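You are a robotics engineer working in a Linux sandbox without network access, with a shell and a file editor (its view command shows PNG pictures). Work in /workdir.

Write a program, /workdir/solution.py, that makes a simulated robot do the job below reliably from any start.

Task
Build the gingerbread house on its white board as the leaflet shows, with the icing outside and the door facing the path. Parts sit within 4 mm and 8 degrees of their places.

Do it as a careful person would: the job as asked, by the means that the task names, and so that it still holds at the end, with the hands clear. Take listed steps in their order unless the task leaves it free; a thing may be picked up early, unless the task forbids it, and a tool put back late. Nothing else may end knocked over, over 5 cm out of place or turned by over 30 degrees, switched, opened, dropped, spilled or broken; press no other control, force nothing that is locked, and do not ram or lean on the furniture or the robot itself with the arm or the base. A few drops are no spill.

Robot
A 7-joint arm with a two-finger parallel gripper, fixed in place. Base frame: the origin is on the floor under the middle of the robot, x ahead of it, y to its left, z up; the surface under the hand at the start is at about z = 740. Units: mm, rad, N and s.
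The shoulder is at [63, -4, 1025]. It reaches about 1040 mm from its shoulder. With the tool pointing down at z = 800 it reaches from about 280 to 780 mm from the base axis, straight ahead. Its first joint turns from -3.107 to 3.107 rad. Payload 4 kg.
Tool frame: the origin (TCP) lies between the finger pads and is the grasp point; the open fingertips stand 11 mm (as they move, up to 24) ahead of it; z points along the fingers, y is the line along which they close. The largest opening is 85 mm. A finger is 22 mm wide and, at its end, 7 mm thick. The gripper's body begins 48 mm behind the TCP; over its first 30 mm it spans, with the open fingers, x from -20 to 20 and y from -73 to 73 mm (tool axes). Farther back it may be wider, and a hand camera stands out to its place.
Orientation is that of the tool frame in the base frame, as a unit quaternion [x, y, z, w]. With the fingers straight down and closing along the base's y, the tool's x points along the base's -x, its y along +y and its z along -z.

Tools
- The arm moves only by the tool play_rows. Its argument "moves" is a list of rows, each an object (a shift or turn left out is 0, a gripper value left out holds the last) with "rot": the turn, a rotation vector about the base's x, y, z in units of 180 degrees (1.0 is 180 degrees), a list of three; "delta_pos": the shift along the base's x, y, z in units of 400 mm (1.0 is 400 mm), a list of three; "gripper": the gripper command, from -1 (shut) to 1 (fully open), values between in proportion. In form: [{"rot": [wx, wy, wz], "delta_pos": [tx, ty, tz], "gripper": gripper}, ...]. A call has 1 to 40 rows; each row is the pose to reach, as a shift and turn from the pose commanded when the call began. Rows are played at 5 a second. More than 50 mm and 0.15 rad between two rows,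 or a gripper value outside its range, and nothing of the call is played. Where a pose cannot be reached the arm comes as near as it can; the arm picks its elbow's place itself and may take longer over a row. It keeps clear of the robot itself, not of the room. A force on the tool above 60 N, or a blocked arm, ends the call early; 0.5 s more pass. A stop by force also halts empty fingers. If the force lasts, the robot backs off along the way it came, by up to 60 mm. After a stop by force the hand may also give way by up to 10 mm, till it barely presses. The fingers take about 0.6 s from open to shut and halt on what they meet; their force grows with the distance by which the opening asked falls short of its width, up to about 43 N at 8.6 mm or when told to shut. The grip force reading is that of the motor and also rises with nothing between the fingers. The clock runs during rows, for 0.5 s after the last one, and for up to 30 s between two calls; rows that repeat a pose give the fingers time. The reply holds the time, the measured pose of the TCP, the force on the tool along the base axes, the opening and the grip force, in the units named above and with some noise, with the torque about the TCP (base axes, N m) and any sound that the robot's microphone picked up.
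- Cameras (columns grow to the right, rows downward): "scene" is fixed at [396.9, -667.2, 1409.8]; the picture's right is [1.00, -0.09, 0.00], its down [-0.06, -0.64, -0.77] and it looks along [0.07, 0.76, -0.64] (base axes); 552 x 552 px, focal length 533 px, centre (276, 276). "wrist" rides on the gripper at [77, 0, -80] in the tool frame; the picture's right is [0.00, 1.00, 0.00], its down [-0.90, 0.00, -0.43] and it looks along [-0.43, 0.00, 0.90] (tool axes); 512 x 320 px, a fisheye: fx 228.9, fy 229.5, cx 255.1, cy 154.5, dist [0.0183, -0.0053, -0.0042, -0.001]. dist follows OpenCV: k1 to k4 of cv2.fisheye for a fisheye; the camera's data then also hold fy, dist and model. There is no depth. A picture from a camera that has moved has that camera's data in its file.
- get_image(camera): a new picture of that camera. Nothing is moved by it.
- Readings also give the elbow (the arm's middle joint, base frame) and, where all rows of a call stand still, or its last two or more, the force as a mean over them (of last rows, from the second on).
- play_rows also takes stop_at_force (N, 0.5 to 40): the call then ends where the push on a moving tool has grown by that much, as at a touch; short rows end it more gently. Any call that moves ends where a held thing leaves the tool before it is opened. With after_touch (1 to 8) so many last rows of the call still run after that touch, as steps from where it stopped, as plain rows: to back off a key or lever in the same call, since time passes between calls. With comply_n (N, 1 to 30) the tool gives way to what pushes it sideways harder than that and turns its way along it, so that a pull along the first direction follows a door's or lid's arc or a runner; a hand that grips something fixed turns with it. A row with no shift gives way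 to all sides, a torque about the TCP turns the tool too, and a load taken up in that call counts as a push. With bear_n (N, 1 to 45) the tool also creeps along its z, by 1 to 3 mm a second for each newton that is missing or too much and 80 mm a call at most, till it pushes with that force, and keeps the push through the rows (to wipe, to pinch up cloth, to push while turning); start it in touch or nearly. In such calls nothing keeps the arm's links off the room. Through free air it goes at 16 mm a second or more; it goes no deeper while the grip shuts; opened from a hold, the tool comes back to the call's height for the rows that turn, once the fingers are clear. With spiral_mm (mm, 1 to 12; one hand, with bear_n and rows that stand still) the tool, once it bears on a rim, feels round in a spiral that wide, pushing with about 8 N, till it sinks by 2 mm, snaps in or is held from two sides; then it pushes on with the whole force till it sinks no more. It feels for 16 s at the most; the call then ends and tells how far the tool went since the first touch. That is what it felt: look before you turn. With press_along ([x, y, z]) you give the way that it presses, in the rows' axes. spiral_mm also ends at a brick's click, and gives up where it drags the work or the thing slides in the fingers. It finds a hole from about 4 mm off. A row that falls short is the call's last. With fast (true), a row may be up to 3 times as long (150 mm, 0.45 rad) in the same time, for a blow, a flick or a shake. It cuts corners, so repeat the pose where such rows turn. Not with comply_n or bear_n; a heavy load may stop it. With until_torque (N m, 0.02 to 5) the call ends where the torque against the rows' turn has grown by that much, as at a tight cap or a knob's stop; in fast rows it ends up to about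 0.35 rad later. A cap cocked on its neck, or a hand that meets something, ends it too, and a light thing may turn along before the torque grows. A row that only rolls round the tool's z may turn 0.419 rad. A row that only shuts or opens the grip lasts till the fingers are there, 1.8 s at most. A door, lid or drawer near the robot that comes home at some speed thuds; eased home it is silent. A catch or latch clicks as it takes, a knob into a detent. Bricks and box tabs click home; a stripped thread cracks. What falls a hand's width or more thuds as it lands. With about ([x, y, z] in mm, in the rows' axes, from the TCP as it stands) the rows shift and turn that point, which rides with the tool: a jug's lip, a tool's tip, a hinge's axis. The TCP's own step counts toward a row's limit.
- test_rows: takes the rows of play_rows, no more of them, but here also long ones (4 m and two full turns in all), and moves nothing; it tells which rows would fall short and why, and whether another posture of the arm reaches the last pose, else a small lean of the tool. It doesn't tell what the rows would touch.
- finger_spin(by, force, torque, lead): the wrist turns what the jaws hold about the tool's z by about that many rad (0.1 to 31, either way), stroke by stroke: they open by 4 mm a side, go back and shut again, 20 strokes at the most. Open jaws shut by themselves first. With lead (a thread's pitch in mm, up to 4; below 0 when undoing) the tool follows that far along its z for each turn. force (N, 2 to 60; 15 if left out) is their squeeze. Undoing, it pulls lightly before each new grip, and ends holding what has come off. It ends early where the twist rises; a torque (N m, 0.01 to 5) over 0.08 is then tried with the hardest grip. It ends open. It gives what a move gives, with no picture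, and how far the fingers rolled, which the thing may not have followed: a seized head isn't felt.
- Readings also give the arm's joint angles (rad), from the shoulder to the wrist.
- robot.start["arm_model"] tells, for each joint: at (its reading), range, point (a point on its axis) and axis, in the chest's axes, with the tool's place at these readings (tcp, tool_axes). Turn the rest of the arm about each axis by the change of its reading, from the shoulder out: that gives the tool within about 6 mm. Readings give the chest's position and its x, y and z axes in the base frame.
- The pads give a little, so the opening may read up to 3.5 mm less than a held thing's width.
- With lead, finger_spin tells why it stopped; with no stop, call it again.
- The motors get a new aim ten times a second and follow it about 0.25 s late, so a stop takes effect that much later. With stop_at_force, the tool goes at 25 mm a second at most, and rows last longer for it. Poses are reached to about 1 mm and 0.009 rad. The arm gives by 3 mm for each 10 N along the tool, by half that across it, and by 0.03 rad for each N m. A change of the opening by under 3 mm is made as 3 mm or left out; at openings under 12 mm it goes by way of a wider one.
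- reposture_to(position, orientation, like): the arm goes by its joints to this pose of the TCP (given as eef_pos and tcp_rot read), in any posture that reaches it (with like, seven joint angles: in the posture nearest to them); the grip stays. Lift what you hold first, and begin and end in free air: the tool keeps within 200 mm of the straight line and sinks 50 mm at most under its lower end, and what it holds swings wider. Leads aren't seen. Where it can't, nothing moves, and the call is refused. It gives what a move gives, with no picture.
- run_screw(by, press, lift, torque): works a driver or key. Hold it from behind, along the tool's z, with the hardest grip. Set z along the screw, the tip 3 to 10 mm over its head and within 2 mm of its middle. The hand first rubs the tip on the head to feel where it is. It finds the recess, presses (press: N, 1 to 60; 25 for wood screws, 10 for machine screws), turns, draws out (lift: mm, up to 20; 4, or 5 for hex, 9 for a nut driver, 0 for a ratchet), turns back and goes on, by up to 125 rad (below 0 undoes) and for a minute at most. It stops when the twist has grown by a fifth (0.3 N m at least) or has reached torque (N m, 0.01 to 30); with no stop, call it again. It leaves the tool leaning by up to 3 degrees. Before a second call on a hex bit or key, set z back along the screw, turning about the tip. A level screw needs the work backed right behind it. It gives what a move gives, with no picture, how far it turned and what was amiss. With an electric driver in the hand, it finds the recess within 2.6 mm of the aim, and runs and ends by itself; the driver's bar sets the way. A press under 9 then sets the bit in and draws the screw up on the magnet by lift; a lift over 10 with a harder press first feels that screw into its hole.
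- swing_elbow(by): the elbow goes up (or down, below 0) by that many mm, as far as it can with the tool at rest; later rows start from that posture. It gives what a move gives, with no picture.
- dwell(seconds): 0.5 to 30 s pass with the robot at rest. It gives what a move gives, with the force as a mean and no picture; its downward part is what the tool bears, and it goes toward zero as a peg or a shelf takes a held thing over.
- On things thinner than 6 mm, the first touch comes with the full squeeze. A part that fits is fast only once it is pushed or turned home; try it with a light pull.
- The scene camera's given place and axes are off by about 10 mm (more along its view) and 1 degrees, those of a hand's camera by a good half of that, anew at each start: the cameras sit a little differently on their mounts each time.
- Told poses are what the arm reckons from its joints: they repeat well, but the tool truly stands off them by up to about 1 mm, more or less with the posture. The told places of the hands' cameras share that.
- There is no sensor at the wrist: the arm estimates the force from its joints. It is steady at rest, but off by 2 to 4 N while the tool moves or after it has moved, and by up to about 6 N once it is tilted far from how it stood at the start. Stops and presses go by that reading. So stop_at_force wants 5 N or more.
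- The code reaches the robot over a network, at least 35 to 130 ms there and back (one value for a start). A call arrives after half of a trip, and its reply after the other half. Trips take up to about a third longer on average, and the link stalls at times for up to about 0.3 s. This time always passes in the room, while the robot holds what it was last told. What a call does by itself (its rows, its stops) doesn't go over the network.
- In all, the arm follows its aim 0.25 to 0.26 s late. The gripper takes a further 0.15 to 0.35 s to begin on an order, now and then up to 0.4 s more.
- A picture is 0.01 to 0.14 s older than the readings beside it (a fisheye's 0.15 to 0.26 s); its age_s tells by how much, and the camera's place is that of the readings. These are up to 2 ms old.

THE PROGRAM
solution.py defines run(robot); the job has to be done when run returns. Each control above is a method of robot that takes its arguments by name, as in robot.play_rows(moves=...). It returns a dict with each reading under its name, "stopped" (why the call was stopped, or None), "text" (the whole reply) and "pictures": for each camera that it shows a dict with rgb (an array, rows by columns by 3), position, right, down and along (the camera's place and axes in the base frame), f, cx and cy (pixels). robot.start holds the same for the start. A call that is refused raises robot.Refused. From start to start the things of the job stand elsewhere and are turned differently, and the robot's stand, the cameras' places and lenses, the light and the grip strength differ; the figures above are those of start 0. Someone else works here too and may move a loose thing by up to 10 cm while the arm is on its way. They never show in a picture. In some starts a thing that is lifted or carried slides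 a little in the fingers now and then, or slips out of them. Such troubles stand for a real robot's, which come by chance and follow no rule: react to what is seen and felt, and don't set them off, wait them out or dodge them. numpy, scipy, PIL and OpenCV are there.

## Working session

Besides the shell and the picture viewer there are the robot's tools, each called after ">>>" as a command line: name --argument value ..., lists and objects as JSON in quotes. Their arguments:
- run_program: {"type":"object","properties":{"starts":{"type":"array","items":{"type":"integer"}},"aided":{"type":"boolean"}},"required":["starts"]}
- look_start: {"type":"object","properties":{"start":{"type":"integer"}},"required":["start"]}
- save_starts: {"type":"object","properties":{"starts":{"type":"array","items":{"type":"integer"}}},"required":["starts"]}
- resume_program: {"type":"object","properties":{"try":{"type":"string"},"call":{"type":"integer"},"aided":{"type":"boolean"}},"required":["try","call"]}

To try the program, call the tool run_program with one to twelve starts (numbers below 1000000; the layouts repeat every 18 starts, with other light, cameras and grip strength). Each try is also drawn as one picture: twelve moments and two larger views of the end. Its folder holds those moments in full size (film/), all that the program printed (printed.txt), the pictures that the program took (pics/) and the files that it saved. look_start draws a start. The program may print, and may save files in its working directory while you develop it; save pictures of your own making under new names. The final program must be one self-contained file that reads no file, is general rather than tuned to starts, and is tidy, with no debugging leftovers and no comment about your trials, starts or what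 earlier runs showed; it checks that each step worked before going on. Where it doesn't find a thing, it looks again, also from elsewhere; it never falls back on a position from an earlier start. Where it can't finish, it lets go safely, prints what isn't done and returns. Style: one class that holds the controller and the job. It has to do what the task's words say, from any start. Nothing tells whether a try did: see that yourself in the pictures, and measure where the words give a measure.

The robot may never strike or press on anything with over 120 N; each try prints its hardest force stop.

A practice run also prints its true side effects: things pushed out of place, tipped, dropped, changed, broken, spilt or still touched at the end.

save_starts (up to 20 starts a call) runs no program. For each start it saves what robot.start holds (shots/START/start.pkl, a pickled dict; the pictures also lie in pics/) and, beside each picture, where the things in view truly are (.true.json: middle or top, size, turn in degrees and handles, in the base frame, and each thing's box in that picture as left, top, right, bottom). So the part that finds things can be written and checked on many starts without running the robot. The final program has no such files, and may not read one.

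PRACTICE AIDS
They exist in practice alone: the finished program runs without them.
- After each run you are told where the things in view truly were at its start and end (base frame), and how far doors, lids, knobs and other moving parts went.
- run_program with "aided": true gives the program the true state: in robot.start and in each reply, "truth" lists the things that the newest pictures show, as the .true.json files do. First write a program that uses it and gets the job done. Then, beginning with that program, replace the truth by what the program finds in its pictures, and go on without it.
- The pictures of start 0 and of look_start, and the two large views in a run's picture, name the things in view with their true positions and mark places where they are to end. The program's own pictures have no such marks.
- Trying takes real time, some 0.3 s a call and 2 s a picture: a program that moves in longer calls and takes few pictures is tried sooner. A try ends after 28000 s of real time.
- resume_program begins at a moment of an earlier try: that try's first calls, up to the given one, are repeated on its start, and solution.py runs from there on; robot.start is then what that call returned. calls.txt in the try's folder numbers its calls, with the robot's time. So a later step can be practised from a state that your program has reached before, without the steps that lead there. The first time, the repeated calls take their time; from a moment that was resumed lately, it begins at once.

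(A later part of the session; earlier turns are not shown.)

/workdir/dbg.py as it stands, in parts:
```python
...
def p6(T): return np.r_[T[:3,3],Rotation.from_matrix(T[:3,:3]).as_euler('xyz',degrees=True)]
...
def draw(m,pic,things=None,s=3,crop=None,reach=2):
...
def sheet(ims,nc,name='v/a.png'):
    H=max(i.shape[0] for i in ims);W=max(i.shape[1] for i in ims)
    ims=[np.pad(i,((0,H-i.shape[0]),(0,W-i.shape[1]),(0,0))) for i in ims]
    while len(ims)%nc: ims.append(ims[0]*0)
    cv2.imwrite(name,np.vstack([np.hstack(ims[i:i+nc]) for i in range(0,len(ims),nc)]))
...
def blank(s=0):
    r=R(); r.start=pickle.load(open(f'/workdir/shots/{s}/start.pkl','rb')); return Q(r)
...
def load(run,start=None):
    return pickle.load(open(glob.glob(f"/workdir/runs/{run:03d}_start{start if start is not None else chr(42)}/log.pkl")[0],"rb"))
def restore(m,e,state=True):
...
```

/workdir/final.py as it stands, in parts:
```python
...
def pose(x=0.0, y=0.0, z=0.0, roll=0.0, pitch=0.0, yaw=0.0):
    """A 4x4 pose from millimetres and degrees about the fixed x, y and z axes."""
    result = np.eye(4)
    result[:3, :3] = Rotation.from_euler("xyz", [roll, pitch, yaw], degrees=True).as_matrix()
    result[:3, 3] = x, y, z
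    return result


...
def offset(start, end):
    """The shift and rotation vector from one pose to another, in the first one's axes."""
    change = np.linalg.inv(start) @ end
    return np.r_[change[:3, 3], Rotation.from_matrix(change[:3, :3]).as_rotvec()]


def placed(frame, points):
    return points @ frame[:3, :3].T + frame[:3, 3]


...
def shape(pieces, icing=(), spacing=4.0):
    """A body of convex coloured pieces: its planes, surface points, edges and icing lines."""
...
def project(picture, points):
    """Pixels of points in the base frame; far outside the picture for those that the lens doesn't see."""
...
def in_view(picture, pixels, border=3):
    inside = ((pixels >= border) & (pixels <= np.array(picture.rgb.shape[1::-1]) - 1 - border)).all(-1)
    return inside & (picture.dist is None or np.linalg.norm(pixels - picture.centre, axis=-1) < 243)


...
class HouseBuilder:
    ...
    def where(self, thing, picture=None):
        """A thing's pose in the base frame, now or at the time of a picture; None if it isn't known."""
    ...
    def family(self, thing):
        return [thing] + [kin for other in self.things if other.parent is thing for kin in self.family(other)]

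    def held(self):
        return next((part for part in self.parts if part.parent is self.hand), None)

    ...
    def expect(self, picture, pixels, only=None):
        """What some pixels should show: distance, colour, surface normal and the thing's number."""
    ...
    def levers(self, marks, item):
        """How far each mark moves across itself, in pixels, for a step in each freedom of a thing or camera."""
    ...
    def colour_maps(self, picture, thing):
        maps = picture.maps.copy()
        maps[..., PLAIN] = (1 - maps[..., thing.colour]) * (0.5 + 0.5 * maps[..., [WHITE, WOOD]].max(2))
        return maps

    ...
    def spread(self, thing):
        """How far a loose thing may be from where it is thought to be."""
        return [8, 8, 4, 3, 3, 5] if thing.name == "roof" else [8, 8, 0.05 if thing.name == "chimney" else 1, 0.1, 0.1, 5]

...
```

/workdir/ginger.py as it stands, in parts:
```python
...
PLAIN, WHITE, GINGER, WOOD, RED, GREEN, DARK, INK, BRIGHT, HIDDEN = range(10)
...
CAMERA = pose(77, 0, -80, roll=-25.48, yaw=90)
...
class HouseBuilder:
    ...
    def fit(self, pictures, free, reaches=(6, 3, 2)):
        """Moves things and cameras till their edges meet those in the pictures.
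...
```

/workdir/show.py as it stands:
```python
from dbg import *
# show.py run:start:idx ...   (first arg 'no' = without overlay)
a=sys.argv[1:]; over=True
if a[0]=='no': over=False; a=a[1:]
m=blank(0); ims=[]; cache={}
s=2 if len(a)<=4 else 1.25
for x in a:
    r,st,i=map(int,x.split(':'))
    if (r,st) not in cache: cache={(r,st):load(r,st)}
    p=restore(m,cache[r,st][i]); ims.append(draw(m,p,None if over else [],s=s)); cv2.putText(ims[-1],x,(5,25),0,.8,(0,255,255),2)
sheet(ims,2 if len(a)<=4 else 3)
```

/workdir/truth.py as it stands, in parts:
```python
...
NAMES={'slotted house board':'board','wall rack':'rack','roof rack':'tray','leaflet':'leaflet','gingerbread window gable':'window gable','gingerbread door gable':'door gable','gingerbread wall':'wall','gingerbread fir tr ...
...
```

```bash
cd /workdir && cat > t31.py <<'E'
# in-hand: replay of the logged estimates against the truth
from dbg import *
import re
m=blank(0)
def toolof(d):
    told=pose(*d['position']); told[:3,:3]=np.array([d['right'],d['down'],d['along']]).T
    return told@np.linalg.inv(CAMERA)
for a in sys.argv[1:]:
 for f in sorted(glob.glob(f'runs/{int(a):03d}_start*/log.pkl')):
    L=pickle.load(open(f,'rb')); base=None; last=0
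    for i,e in enumerate(L[:-1]):
        th=e['state'][0]; held=[k for k,(p,l) in enumerate(th) if p==-1]
        if not held or e['camera']!='wrist' or not e['truth']: continue
        k=held[0]; part=m.things[k]; nxt=L[i+1]['state'][0][k]
        if nxt[0]!=-1: continue
        tool=toolof(e['data'])
        mine=placed(tool@nxt[1],part.shape.centre)
        c=[t for t in e['truth'] if NAMES.get(t['name'])==part.name]
        if not c: continue
        t=min(c,key=lambda t:np.linalg.norm(mine-t['centre']))
        err=(mine-t['centre'])@(tool@nxt[1])[:3,:3]
        tilt=np.degrees(np.arccos((tool@nxt[1])[2,2]))
        if np.linalg.norm(err)>3 or abs(tilt-t['tilt'])>2.5: print(f[5:-8],i,e['tag'],part.name,'err',err.round(1),'tilt mine %.1f true %d'%(tilt,t['tilt']))
E
python t31.py 21
```

```text
021_start19 52 approach wall err [-0.8 -0.3 -0.2] tilt mine 0.7 true 4
021_start19 106 approach wall err [-0.7 -0.8 -0.7] tilt mine 0.1 true 4
021_start19 167 approach wall err [-2.2 -0.9 -3.1] tilt mine 0.8 true 4
021_start19 168 approach wall err [-2.2 -0.8 -3. ] tilt mine 0.7 true 3
021_start19 169 put wall err [-2.1 -0.9 -2.4] tilt mine nan true 3
021_start19 170 sink wall err [-2.4 -1.1 -2.6] tilt mine 0.7 true 3
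021_start22 87 grip stick err [2.6 0.5 2.1] tilt mine 0.7 true 1
021_start22 88 take stick err [2.3 0.6 2.1] tilt mine 0.5 true 1
021_start24 67 sink chimney err [-0.7 -0.2  2.9] tilt mine nan true 1
021_start25 27 take wall err [ 6.7  0.8 18.4] tilt mine 0.4 true 9
021_start25 28 approach wall err [ 6.1  1.1 -9. ] tilt mine 0.8 true 9
021_start25 29 approach wall err [ 6.3  1.1 -9.7] tilt mine nan true 9
021_start25 107 grip tree err [ 2.9 -1.1  3.2] tilt mine 0.8 true 1
021_start25 108 take tree err [ 2.9 -0.3  3.2] tilt mine 0.5 true 1
021_start25 109 approach tree err [ 2.5 -1.   2.9] tilt mine 0.5 true 1
021_start25 110 approach tree err [ 2.  -0.3  2.9] tilt mine 0.5 true 1
021_start25 111 put tree err [ 2.4 -1.   3.3] tilt mine 0.6 true 1
021_start25 112 sink tree err [ 2.  -0.9  2.7] tilt mine nan true 1
021_start27 28 approach wall err [ 1.5  0.2 -3.1] tilt mine 0.7 true 3
021_start27 30 put wall err [ 1.2  0.3 -2.5] tilt mine 0.3 true 3
021_start28 82 grip tree err [3.6 0.5 1.3] tilt mine 0.3 true 0
021_start28 83 take tree err [2.8 0.2 1.6] tilt mine nan true 0
021_start28 86 put tree err [ 2.4 -1.6  3.6] tilt mine 0.7 true 1
021_start31 37 approach door gable err [1.1 0.8 9.1] tilt mine 1.1 true 1
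021_start31 38 approach door gable err [0.8 0.6 9.6] tilt mine nan true 1
021_start31 39 put door gable err [1.1 0.2 9.8] tilt mine 0.9 true 1
021_start31 40 sink door gable err [ 1.3 -0.1  9. ] tilt mine 0.5 true 1
021_start34 88 grip tree err [-2.6  1.4  2.1] tilt mine 0.7 true 0
021_start34 89 take tree err [-2.3  1.3  2.5] tilt mine nan true 0
021_start34 90 approach tree err [-3.7  1.4  1.8] tilt mine 0.8 true 1
021_start34 91 approach tree err [-3.4  1.4  2.5] tilt mine 0.8 true 1
021_start34 92 put tree err [-3.2  0.8  5.9] tilt mine nan true 1
021_start34 109 approach stick err [0.4 2.4 1.8] tilt mine 0.8 true 0
021_start34 110 approach stick err [0.5 2.8 1.8] tilt mine nan true 0
021_start35 78 grip tree err [-1.7  0.4  3. ] tilt mine 0.6 true 1
021_start35 79 take tree err [-1.7  0.1  3.1] tilt mine 0.2 true 1
021_start35 80 approach tree err [-2.2 -0.   2.4] tilt mine 0.3 true 0
021_start35 81 approach tree err [-2.4  0.9  3. ] tilt mine 0.6 true 1
021_start35 82 put tree err [-2.1  0.9  3.2] tilt mine 1.0 true 1/workdir/t31.py:22: RuntimeWarning: invalid value encountered in arccos
  tilt=np.degrees(np.arccos((tool@nxt[1])[2,2]))
```

```bash
cd /workdir && python show.py 21:31:36 21:31:37 21:25:26 21:25:27 21:19:165 21:19:167 21:34:88 21:34:92 21:35:83
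```

```text
(no output)
```

View /workdir/v/a.png

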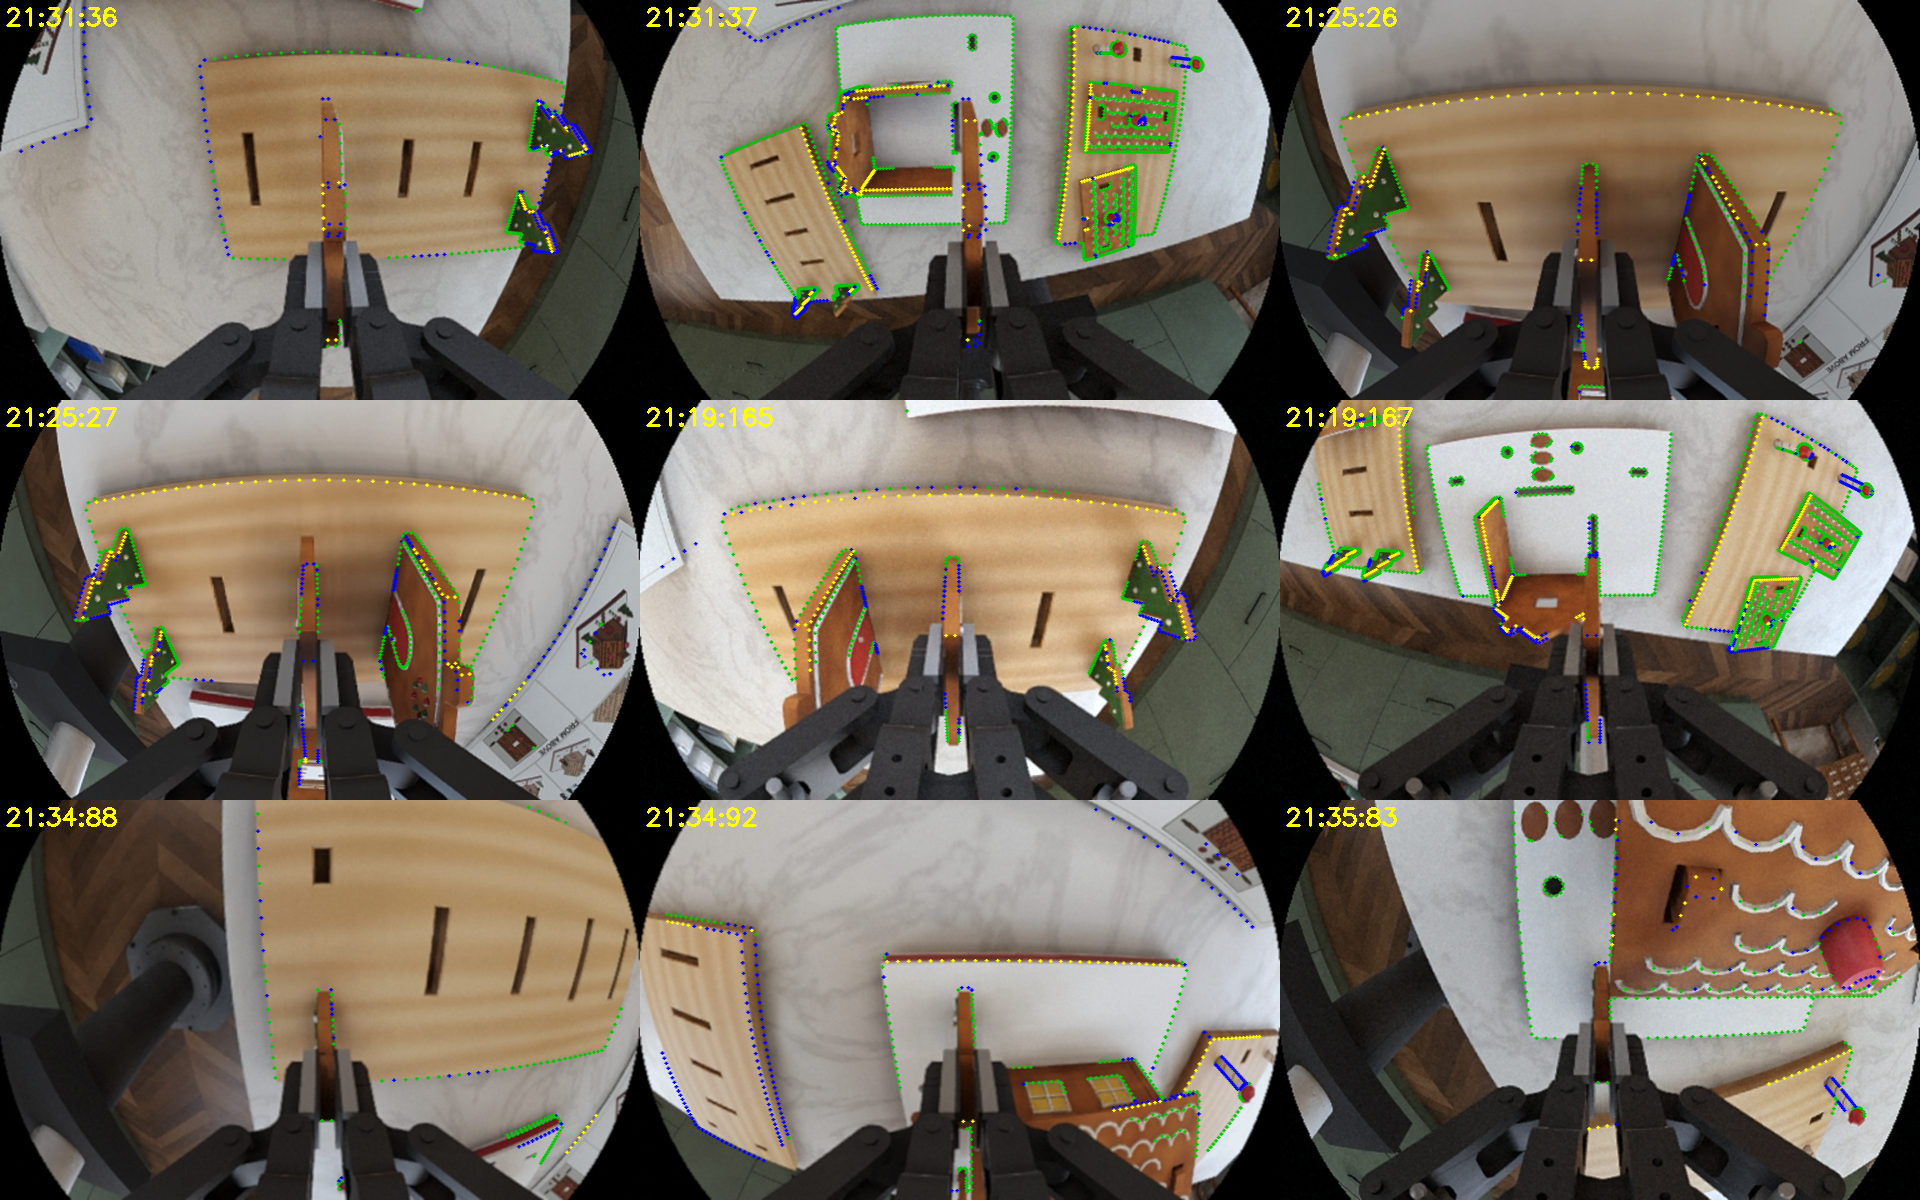

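```bash
cd /workdir && cat > t32.py <<'E'
# evidence statistics for upsets of seated parts
from dbg import *
import re,time
m=blank(0)
m.say=lambda *a:None
def sup(picture,part,motion):
    marks=m.marks(picture,[part],2)
    if marks is None: return np.nan,0
    weight=marks.trust*np.minimum((m.levers(marks,part)@motion/3)**2,1)
    met=(marks.merit*np.exp(-0.5*(marks.spot/marks.leeway[:,None]/0.8)**2)).max(1)
    return met@weight/(weight.sum()+0.5),weight.sum()
def region(picture,part,a,b):
    px=[]
    for part.local in (a,b): px.append(project(picture,placed(m.where(part,picture),part.shape.cloud)))
    px=np.unique(np.vstack(px).round(),axis=0); px=px[in_view(picture,px,5)]
    if not len(px): return 0,0
    col=[]
    for part.local in (a,b): col.append(m.expect(picture,px).colour)
    d=(col[0]!=col[1])&(col[0]!=HIDDEN)&(col[1]!=HIDDEN)
    maps=m.colour_maps(picture,part); c,r=px[d].astype(int).T
    return (maps[r,c,col[1][d]]-maps[r,c,col[0][d]]).sum(),d.sum()
UP={'window gable':[pose(roll=6.8),pose(roll=-6.8)],'door gable':[pose(roll=6.8),pose(roll=-6.8)],
 'wall':[pose(z=7,pitch=9),pose(z=7,pitch=-9),pose(z=7)],'tree':[pose(z=7)],'roof':[pose(z=6)],'chimney':[pose(z=9)],'stick':[pose(roll=6.5),pose(pitch=6.5),pose(z=7)]}
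out=[]
for s in sys.argv[2:]:
    L=load(21,int(s)); t0=time.time()
    for i,e in enumerate(L[:130]):
        if e['camera']!='wrist' or e['tag'] not in('approach','put','release','inspect','reach'): continue
        if i%2 and e['tag'] not in ('inspect','release'): continue
        p=restore(m,e)
        for t in m.parts:
            if t.parent in (m.board,m.rack,m.tray): t.local=t.anchor=t.seat
        for h in (m.board,m.rack):
            if m.fit([p],[(h,m.spread(h))],(8,4,2))[0]<0.3: continue
            for part in m.family(h)[1:]:
                if h is m.rack and 'gable' not in part.name: continue
                c=[t for t in e['truth'] if NAMES.get(t['name'])==part.name]
                if not c: continue
                mine=placed(m.where(part),part.shape.centre); t=min(c,key=lambda t:np.linalg.norm(mine-t['centre']))
                ok=abs(t['tilt']-(40 if part.name=='roof' else 0))<2.5 and np.linalg.norm(mine-t['centre'])<(9 if part.name=='roof' else 4.5)
                ctr=np.linalg.norm(project(p,mine[None])[0]-p.centre)
                part.local=part.seat; m.fit([p],[(part,part.play)],(5,3,2)); a=part.local
                for k,u in enumerate(UP[part.name]):
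                    mo=offset(np.eye(4),u)
                    part.local=a; sa=sup(p,part,mo)
                    part.local=part.seat@u; m.fit([p],[(part,part.play)],(5,3,2)); b=part.local; sb=sup(p,part,mo)
                    out.append((int(s),i,e['tag'],h.name,part.name,k,ok,ctr,*sa,*sb,*region(p,part,a,b)))
                part.local=part.seat
    print(s,time.time()-t0,len(out),flush=True)
    pickle.dump(out,open(f't32_{sys.argv[1]}.pkl','wb'))
E
export OMP_NUM_THREADS=1 OPENBLAS_NUM_THREADS=1; (timeout 570 python t32.py a 18 19 22 24 25 27 > t32a.txt 2>&1 &) ; timeout 570 python t32.py b 28 29 31 33 34 35; cat t32a.txt
```

```text
28 29.542138814926147 449
29 29.7054226398468 935
31 36.15107297897339 1446
33 31.99559259414673 1915
34 31.17266035079956 2376
35 27.5823917388916 2771
18 32.72553992271423 491
19 13.525700569152832 705
22 25.658380270004272 1141
24 28.960043907165527 1539
25 27.014211416244507 2002
27 18.233474731445312 2252
```

```bash
cd /workdir && cat > t33.py <<'E'
import pickle,numpy as np,collections
D=pickle.load(open('t32_a.pkl','rb'))+pickle.load(open('t32_b.pkl','rb'))
print('not ok:',sorted({(d[0],d[1],d[4]) for d in D if not d[6]})[:60])
D=[d for d in D if d[6]]
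def rule0(ctr,sa,wa,sb,wb,r,n): return wa>1 and wb>1 and sb>0.42 and sb>sa+0.2
def mk(w,k):
    def rule(ctr,sa,wa,sb,wb,r,n): return min(wa,wb)>w and sb>0.42 and sb+k*r/(n+20)>sa+0.2
    return rule
def mk2(w,k):
    def rule(ctr,sa,wa,sb,wb,r,n): return sb*wb/(wb+w)+k*r/(n+20)>sa*wa/(wa+w)+0.2 and sb*wb/(wb+w)>0.35
    return rule
for name,rule in [('old',rule0),('w5',mk(5,0)),('w10',mk(10,0)),('w20',mk(20,0)),('w10k.5',mk(10,.5)),('s10',mk2(10,0)),('s10k.5',mk2(10,.5)),('s20k.5',mk2(20,.5)),('s5k.5',mk2(5,.5))]:
    fa=collections.Counter(); det=collections.Counter(); tot=collections.Counter()
    for d in D:
        k=d[4].split()[-1]; ctr,sa,wa,sb,wb,r,n=d[7:]
        tot[k]+=1; fa[k]+=bool(rule(ctr,sa,wa,sb,wb,r,n)); det[k]+=bool(rule(ctr,sb,wb,sa,wa,-r,n))
    print(name.ljust(7),'  '.join(f'{k} fa {fa[k]} det {det[k]/tot[k]:.2f}/{tot[k]}' for k in tot))
for d in D:
    if rule0(*d[7:]) or (d[12]>15 and d[-2]/(d[-1]+20)>0.15): print(d[:6],np.round(d[7:],2))
E
python t33.py | cut -c1-220 | head -70
```

```text
not ok: [(18, 54, 'door gable'), (18, 54, 'wall'), (18, 54, 'window gable'), (18, 64, 'wall'), (18, 68, 'wall'), (18, 112, 'window gable'), (19, 113, 'door gable'), (19, 126, 'door gable'), (19, 129, 'door gable'), (22, 
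old     gable fa 11 det 0.49/1786  wall fa 3 det 0.25/2082  roof fa 1 det 0.30/437  chimney fa 0 det 0.24/153  tree fa 0 det 0.75/217  stick fa 0 det 0.34/228
w5      gable fa 1 det 0.37/1786  wall fa 0 det 0.21/2082  roof fa 0 det 0.29/437  chimney fa 0 det 0.16/153  tree fa 0 det 0.56/217  stick fa 0 det 0.32/228
w10     gable fa 0 det 0.31/1786  wall fa 0 det 0.19/2082  roof fa 0 det 0.24/437  chimney fa 0 det 0.14/153  tree fa 0 det 0.50/217  stick fa 0 det 0.30/228
w20     gable fa 0 det 0.24/1786  wall fa 0 det 0.14/2082  roof fa 0 det 0.16/437  chimney fa 0 det 0.08/153  tree fa 0 det 0.34/217  stick fa 0 det 0.02/228
w10k.5  gable fa 1 det 0.32/1786  wall fa 0 det 0.20/2082  roof fa 1 det 0.29/437  chimney fa 0 det 0.14/153  tree fa 0 det 0.51/217  stick fa 4 det 0.29/228
s10     gable fa 0 det 0.31/1786  wall fa 0 det 0.18/2082  roof fa 0 det 0.24/437  chimney fa 0 det 0.16/153  tree fa 0 det 0.49/217  stick fa 0 det 0.23/228
s10k.5  gable fa 1 det 0.32/1786  wall fa 0 det 0.20/2082  roof fa 1 det 0.29/437  chimney fa 0 det 0.18/153  tree fa 0 det 0.51/217  stick fa 4 det 0.24/228
s20k.5  gable fa 1 det 0.27/1786  wall fa 0 det 0.15/2082  roof fa 1 det 0.19/437  chimney fa 0 det 0.13/153  tree fa 0 det 0.36/217  stick fa 0 det 0.10/228
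s5k.5   gable fa 1 det 0.40/1786  wall fa 0 det 0.22/2082  roof fa 1 det 0.32/437  chimney fa 0 det 0.18/153  tree fa 0 det 0.58/217  stick fa 5 det 0.30/228
(18, 29, 'release', 'board', 'wall', 0) [  8.09   0.74   4.49   0.46   7.05  40.8  110.  ]
(18, 29, 'release', 'board', 'wall', 1) [ 8.09  0.43  1.67  0.72  3.29 49.13 89.  ]
(18, 29, 'release', 'board', 'wall', 2) [ 8.09  0.56  2.29  0.38  2.53 68.64 90.  ]
(18, 38, 'release', 'board', 'wall', 0) [ 25.97   0.63   3.36   0.21   4.04  28.62 153.  ]
(18, 38, 'release', 'board', 'wall', 1) [25.97  0.51  1.84  0.24  3.05 26.91 83.  ]
(18, 38, 'release', 'board', 'wall', 2) [25.97  0.71  2.86  0.21  2.94 30.23 92.  ]
(18, 52, 'release', 'board', 'wall', 2) [9.376e+01 3.000e-01 9.260e+00 2.300e-01 1.926e+01 4.693e+01 2.640e+02]
(18, 110, 'release', 'board', 'stick', 2) [ 7.83  0.65 15.14  0.67 16.24 23.84 50.  ]
(18, 119, 'release', 'board', 'door gable', 1) [91.42  0.81 22.68  0.65 20.49 24.22 80.  ]
(18, 119, 'release', 'board', 'stick', 2) [98.95  0.82 18.17  0.63 15.32 19.66 45.  ]
(18, 119, 'release', 'board', 'stick', 2) [ 7.92  0.65 15.    0.43 13.18 16.18 59.  ]
(19, 20, 'approach', 'rack', 'door gable', 1) [146.38   0.8  104.59   0.8  104.44  18.03  32.  ]
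(19, 27, 'release', 'board', 'wall', 0) [ 4.58  0.74  3.83  0.35  5.21 19.45 93.  ]
(19, 27, 'release', 'board', 'wall', 1) [ 4.58  0.55  1.83  0.74  2.74 31.02 44.  ]
(19, 27, 'release', 'board', 'wall', 2) [ 4.58  0.63  2.1   0.37  1.94 32.27 48.  ]
(19, 34, 'approach', 'board', 'window gable', 1) [99.48  0.18  2.63  0.65  2.68 -3.5  10.  ]
(19, 38, 'release', 'rack', 'door gable', 1) [87.16  0.8  67.13  0.72 71.51 23.74 52.  ]
(19, 50, 'approach', 'board', 'window gable', 1) [97.42  0.19  2.63  0.58  2.39 -5.28 14.  ]
(19, 54, 'release', 'rack', 'door gable', 1) [84.13  0.82 62.13  0.65 72.77 22.07 59.  ]
(19, 66, 'approach', 'board', 'window gable', 1) [98.53  0.18  2.63  0.59  2.3  -4.04 12.  ]
(19, 70, 'release', 'rack', 'door gable', 1) [85.53  0.81 68.92  0.64 74.47 17.04 56.  ]
(19, 82, 'approach', 'board', 'window gable', 1) [97.8   0.19  2.6   0.62  2.39 -4.62  9.  ]
(19, 84, 'approach', 'rack', 'door gable', 1) [87.99  0.83 67.8   0.75 73.06 23.6  52.  ]
(19, 87, 'release', 'rack', 'door gable', 1) [87.25  0.81 65.6   0.71 71.47 26.16 58.  ]
(19, 104, 'approach', 'board', 'window gable', 1) [98.82  0.2   2.63  0.61  2.39 -4.49  9.  ]
(19, 120, 'approach', 'board', 'window gable', 1) [98.05  0.18  2.6   0.56  2.38 -4.09  8.  ]
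(19, 124, 'release', 'rack', 'door gable', 1) [84.75  0.8  64.83  0.67 72.59 27.65 64.  ]
(22, 14, 'approach', 'rack', 'door gable', 1) [115.96   0.75 125.31   0.75 125.04  15.76  37.  ]
(22, 31, 'release', 'board', 'wall', 0) [2.111e+01 6.400e-01 3.210e+00 8.000e-02 3.620e+00 3.760e+01 9.100e+01]
(22, 38, 'put', 'board', 'wall', 2) [95.4   0.44 29.46  0.38 26.55 40.35 95.  ]
(22, 39, 'release', 'board', 'door gable', 1) [6.010e+00 4.200e-01 1.752e+01 1.700e-01 4.406e+01 6.212e+01 3.680e+02]
(22, 65, 'release', 'board', 'chimney', 0) [16.79  0.67 12.59  0.67 12.71 24.19 59.  ]
(22, 72, 'approach', 'board', 'door gable', 0) [137.42   0.48   1.5    0.73   3.6  -36.54  62.  ]
(22, 80, 'approach', 'board', 'chimney', 0) [147.95   0.86  52.38   0.77  51.83  22.65  65.  ]
(22, 92, 'release', 'board', 'stick', 2) [24.33  0.7  14.18  0.83 12.93 19.6  44.  ]
(22, 98, 'approach', 'board', 'chimney', 0) [104.59   0.82  13.09   0.76  13.71  25.83  55.  ]
(22, 101, 'release', 'board', 'stick', 2) [23.3   0.69 13.2   0.82 14.05 17.63 32.  ]
(22, 102, 'inspect', 'board', 'roof', 0) [78.2   0.81 18.    0.37 20.   20.42 79.  ]
(24, 6, 'approach', 'rack', 'door gable', 0) [ 65.3    0.48  59.18   0.21  50.31  34.72 180.  ]
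(24, 31, 'release', 'board', 'window gable', 0) [90.25  0.38  8.14  0.17  9.1  17.46 29.  ]
(24, 40, 'release', 'board', 'wall', 2) [88.58  0.18  9.37  0.18  9.27 17.42 69.  ]
(24, 58, 'release', 'board', 'roof', 0) [  9.18   0.68 187.71   0.66 186.46  17.48  49.  ]
(24, 69, 'release', 'board', 'chimney', 0) [21.47  0.74 14.71  0.64 12.54 16.71 57.  ]
(24, 84, 'approach', 'board', 'chimney', 0) [139.19   0.81  31.29   0.76  31.12  15.15  38.  ]
(24, 96, 'release', 'board', 'stick', 2) [ 1.77  0.71 12.17  0.68 12.59 30.01 46.  ]
(24, 105, 'release', 'board', 'stick', 2) [85.23  0.9  12.87  0.65 13.57 22.04 41.  ]
(24, 105, 'release', 'board', 'stick', 2) [ 2.11  0.68 13.24  0.62 12.53 24.24 32.  ]
(25, 14, 'approach', 'rack', 'door gable', 1) [119.09   0.82 121.35   0.82 120.88  16.86  33.  ]
(25, 30, 'put', 'rack', 'door gable', 0) [143.16   0.95  13.      nan   0.    17.97  63.  ]
(25, 40, 'release', 'board', 'wall', 2) [66.85  0.88 31.4   0.68 30.21 15.72 62.  ]
(25, 40, 'release', 'board', 'wall', 2) [100.23   0.19   8.32   0.22   8.15  20.15  64.  ]
(25, 66, 'put', 'board', 'door gable', 0) [51.98  0.51 27.31  0.17 26.9  24.62 84.  ]
(25, 67, 'release', 'board', 'roof', 0) [ 10.89   0.74 177.25   0.72 178.58  21.42  39.  ]
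(25, 84, 'release', 'board', 'roof', 0) [36.54  0.61 61.19  0.49 62.35 29.12 46.  ]
(25, 90, 'approach', 'board', 'roof', 0) [ 14.34   0.62 184.34   0.58 185.84  18.78  56.  ]
(25, 93, 'release', 'board', 'roof', 0) [ 59.77   0.79 184.92   0.73 185.1   25.94 103.  ]
(25, 93, 'release', 'board', 'chimney', 0) [12.57  0.73 12.59  0.72 13.47 20.83 67.  ]
(25, 123, 'release', 'board', 'stick', 2) [ 8.57  0.68 15.12  0.7  16.31 23.59 48.  ]
(27, 28, 'approach', 'rack', 'door gable', 0) [89.23  0.81  3.84  0.09  5.85 27.99 28.  ]
(27, 38, 'approach', 'board', 'window gable', 0) [ 94.46   0.42  45.96   0.28  50.64  59.73 154.  ]
```

```bash
cd /workdir && cat > t34.py <<'E'
from dbg import *
import time
m=blank(0); ims=[]
for s in (18,19,22,24,25,27,28,29,31,33,34,35):
    L=load(21,s); e=L[-1]
    p=restore(m,e); t0=time.time()
    eye=m.eyes['scene']; eye.local=np.eye(4)
    lf,m.leaflet.local=m.leaflet.local,None
    sh=m.fit([p],[(eye,[10,10,15,1,1,1])],(24,14,8,4,2,2))
    print(s,np.round(sh,2),p6(eye.local),'%.1f'%(time.time()-t0),[round(m.fit([p],[(t,[0]*6)],(2,))[0],2) for t in m.things if m.where(t) is not None])
    if s in(18,25,27,33): ims.append(draw(m,p,None,s=2.2,crop=(90,100,552,400)))
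sheet(ims,2)
E
python t34.py
```

```text
18 [0.89] [-0.82 -2.81  5.25 -0.29  0.45 -0.68] 0.8 [np.float64(0.94), np.float64(0.91), np.float64(0.68), np.float64(0.79), np.float64(0.91), 0.0, np.float64(1.0), np.float64(0.96), np.float64(1.0), np.float64(0.94), np.float64(0.82), np.float64(0.95), np.float64(0.83), np.float64(0.92)]
19 [0.91] [ 0.54 -4.19 -2.05 -0.06  0.77  0.09] 0.7 [np.float64(0.91), np.float64(0.86), np.float64(0.95), np.float64(0.86), np.float64(0.95), np.float64(0.95), 0.0, np.float64(0.93), np.float64(0.46), np.float64(0.93), np.float64(0.9), np.float64(0.87), 0.0, np.float64(0.9)]
22 [0.85] [  7.91   3.14 -24.82   0.3    0.33   0.41] 0.8 [np.float64(0.9), np.float64(0.66), np.float64(0.97), np.float64(0.67), np.float64(0.86), 0.0, np.float64(0.97), np.float64(0.88), np.float64(0.94), np.float64(0.79), np.float64(0.91), np.float64(0.83), np.float64(0.95), np.float64(0.78)]
24 [0.87] [11.09 -7.55 12.53  0.67 -1.37  0.34] 0.7 [np.float64(0.87), np.float64(1.0), np.float64(0.74), np.float64(0.65), np.float64(0.94), np.float64(1.0), 0.0, np.float64(0.94), np.float64(0.85), np.float64(0.9), np.float64(0.72), np.float64(0.77), np.float64(0.86), np.float64(0.77)]
25 [0.81] [ 6.43  3.27 -8.17 -1.66 -0.58  0.59] 0.7 [np.float64(0.81), np.float64(0.77), np.float64(0.86), np.float64(0.81), np.float64(0.89), np.float64(0.92), 0.0, 0.0, np.float64(0.85), np.float64(0.72), np.float64(0.84), np.float64(0.87), 0.0, np.float64(0.56)]
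27 [0.85] [-4.81  2.99  3.1  -1.19  1.    1.1 ] 0.5 [np.float64(0.89), np.float64(0.74), np.float64(0.82), np.float64(0.95), np.float64(0.69), np.float64(0.87), 0.0, np.float64(0.71), np.float64(0.55), np.float64(0.79), np.float64(0.89), np.float64(0.95), np.float64(0.61), np.float64(0.52)]
28 [0.9] [ 3.29 -6.18 -0.13 -0.75 -0.04  0.18] 0.7 [np.float64(0.89), np.float64(0.89), np.float64(1.0), np.float64(0.94), np.float64(0.5), 0.0, np.float64(0.87), np.float64(0.82), np.float64(0.92), np.float64(0.89), np.float64(0.82), np.float64(0.91), 0.0, np.float64(0.2)]
29 [0.94] [-2.53 -1.49  0.72  0.34  0.88 -1.1 ] 0.7 [np.float64(0.95), np.float64(0.86), np.float64(1.0), np.float64(1.0), np.float64(0.57), np.float64(1.0), 0.0, np.float64(1.0), np.float64(0.73), np.float64(0.93), np.float64(0.92), np.float64(0.91), np.float64(1.0), np.float64(1.0)]
31 [0.77] [ 0.62  1.26 -6.08 -0.4  -0.86  1.12] 0.8 [np.float64(0.75), np.float64(0.95), np.float64(0.77), np.float64(0.39), np.float64(0.36), np.float64(0.87), 0.0, np.float64(0.84), np.float64(0.97), np.float64(0.84), np.float64(0.87), np.float64(0.9), np.float64(0.8), np.float64(0.54)]
33 [0.85] [ 0.63 -1.1   5.4   0.15 -0.1  -0.01] 0.7 [np.float64(0.87), np.float64(0.89), np.float64(0.73), np.float64(0.97), np.float64(0.79), 0.0, np.float64(1.0), np.float64(1.0), np.float64(0.82), np.float64(0.9), np.float64(0.85), np.float64(0.93), np.float64(0.87), np.float64(0.73)]
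34 [0.87] [ 5.64 14.84 11.05  0.87  0.87 -0.02] 0.9 [np.float64(0.9), np.float64(0.91), np.float64(0.73), np.float64(0.86), np.float64(0.75), 0.0, np.float64(1.0), np.float64(0.95), 0.0, np.float64(0.88), np.float64(0.91), np.float64(0.93), np.float64(0.96), 0.0]
35 [0.85] [-10.63   0.58   2.36   1.27   0.07   0.07] 0.7 [np.float64(0.89), np.float64(0.73), np.float64(0.78), np.float64(1.0), np.float64(0.59), np.float64(0.98), 0.0, np.float64(1.0), np.float64(0.97), np.float64(0.93), np.float64(0.92), np.float64(0.95), np.float64(0.95), np.float64(0.96)]
```

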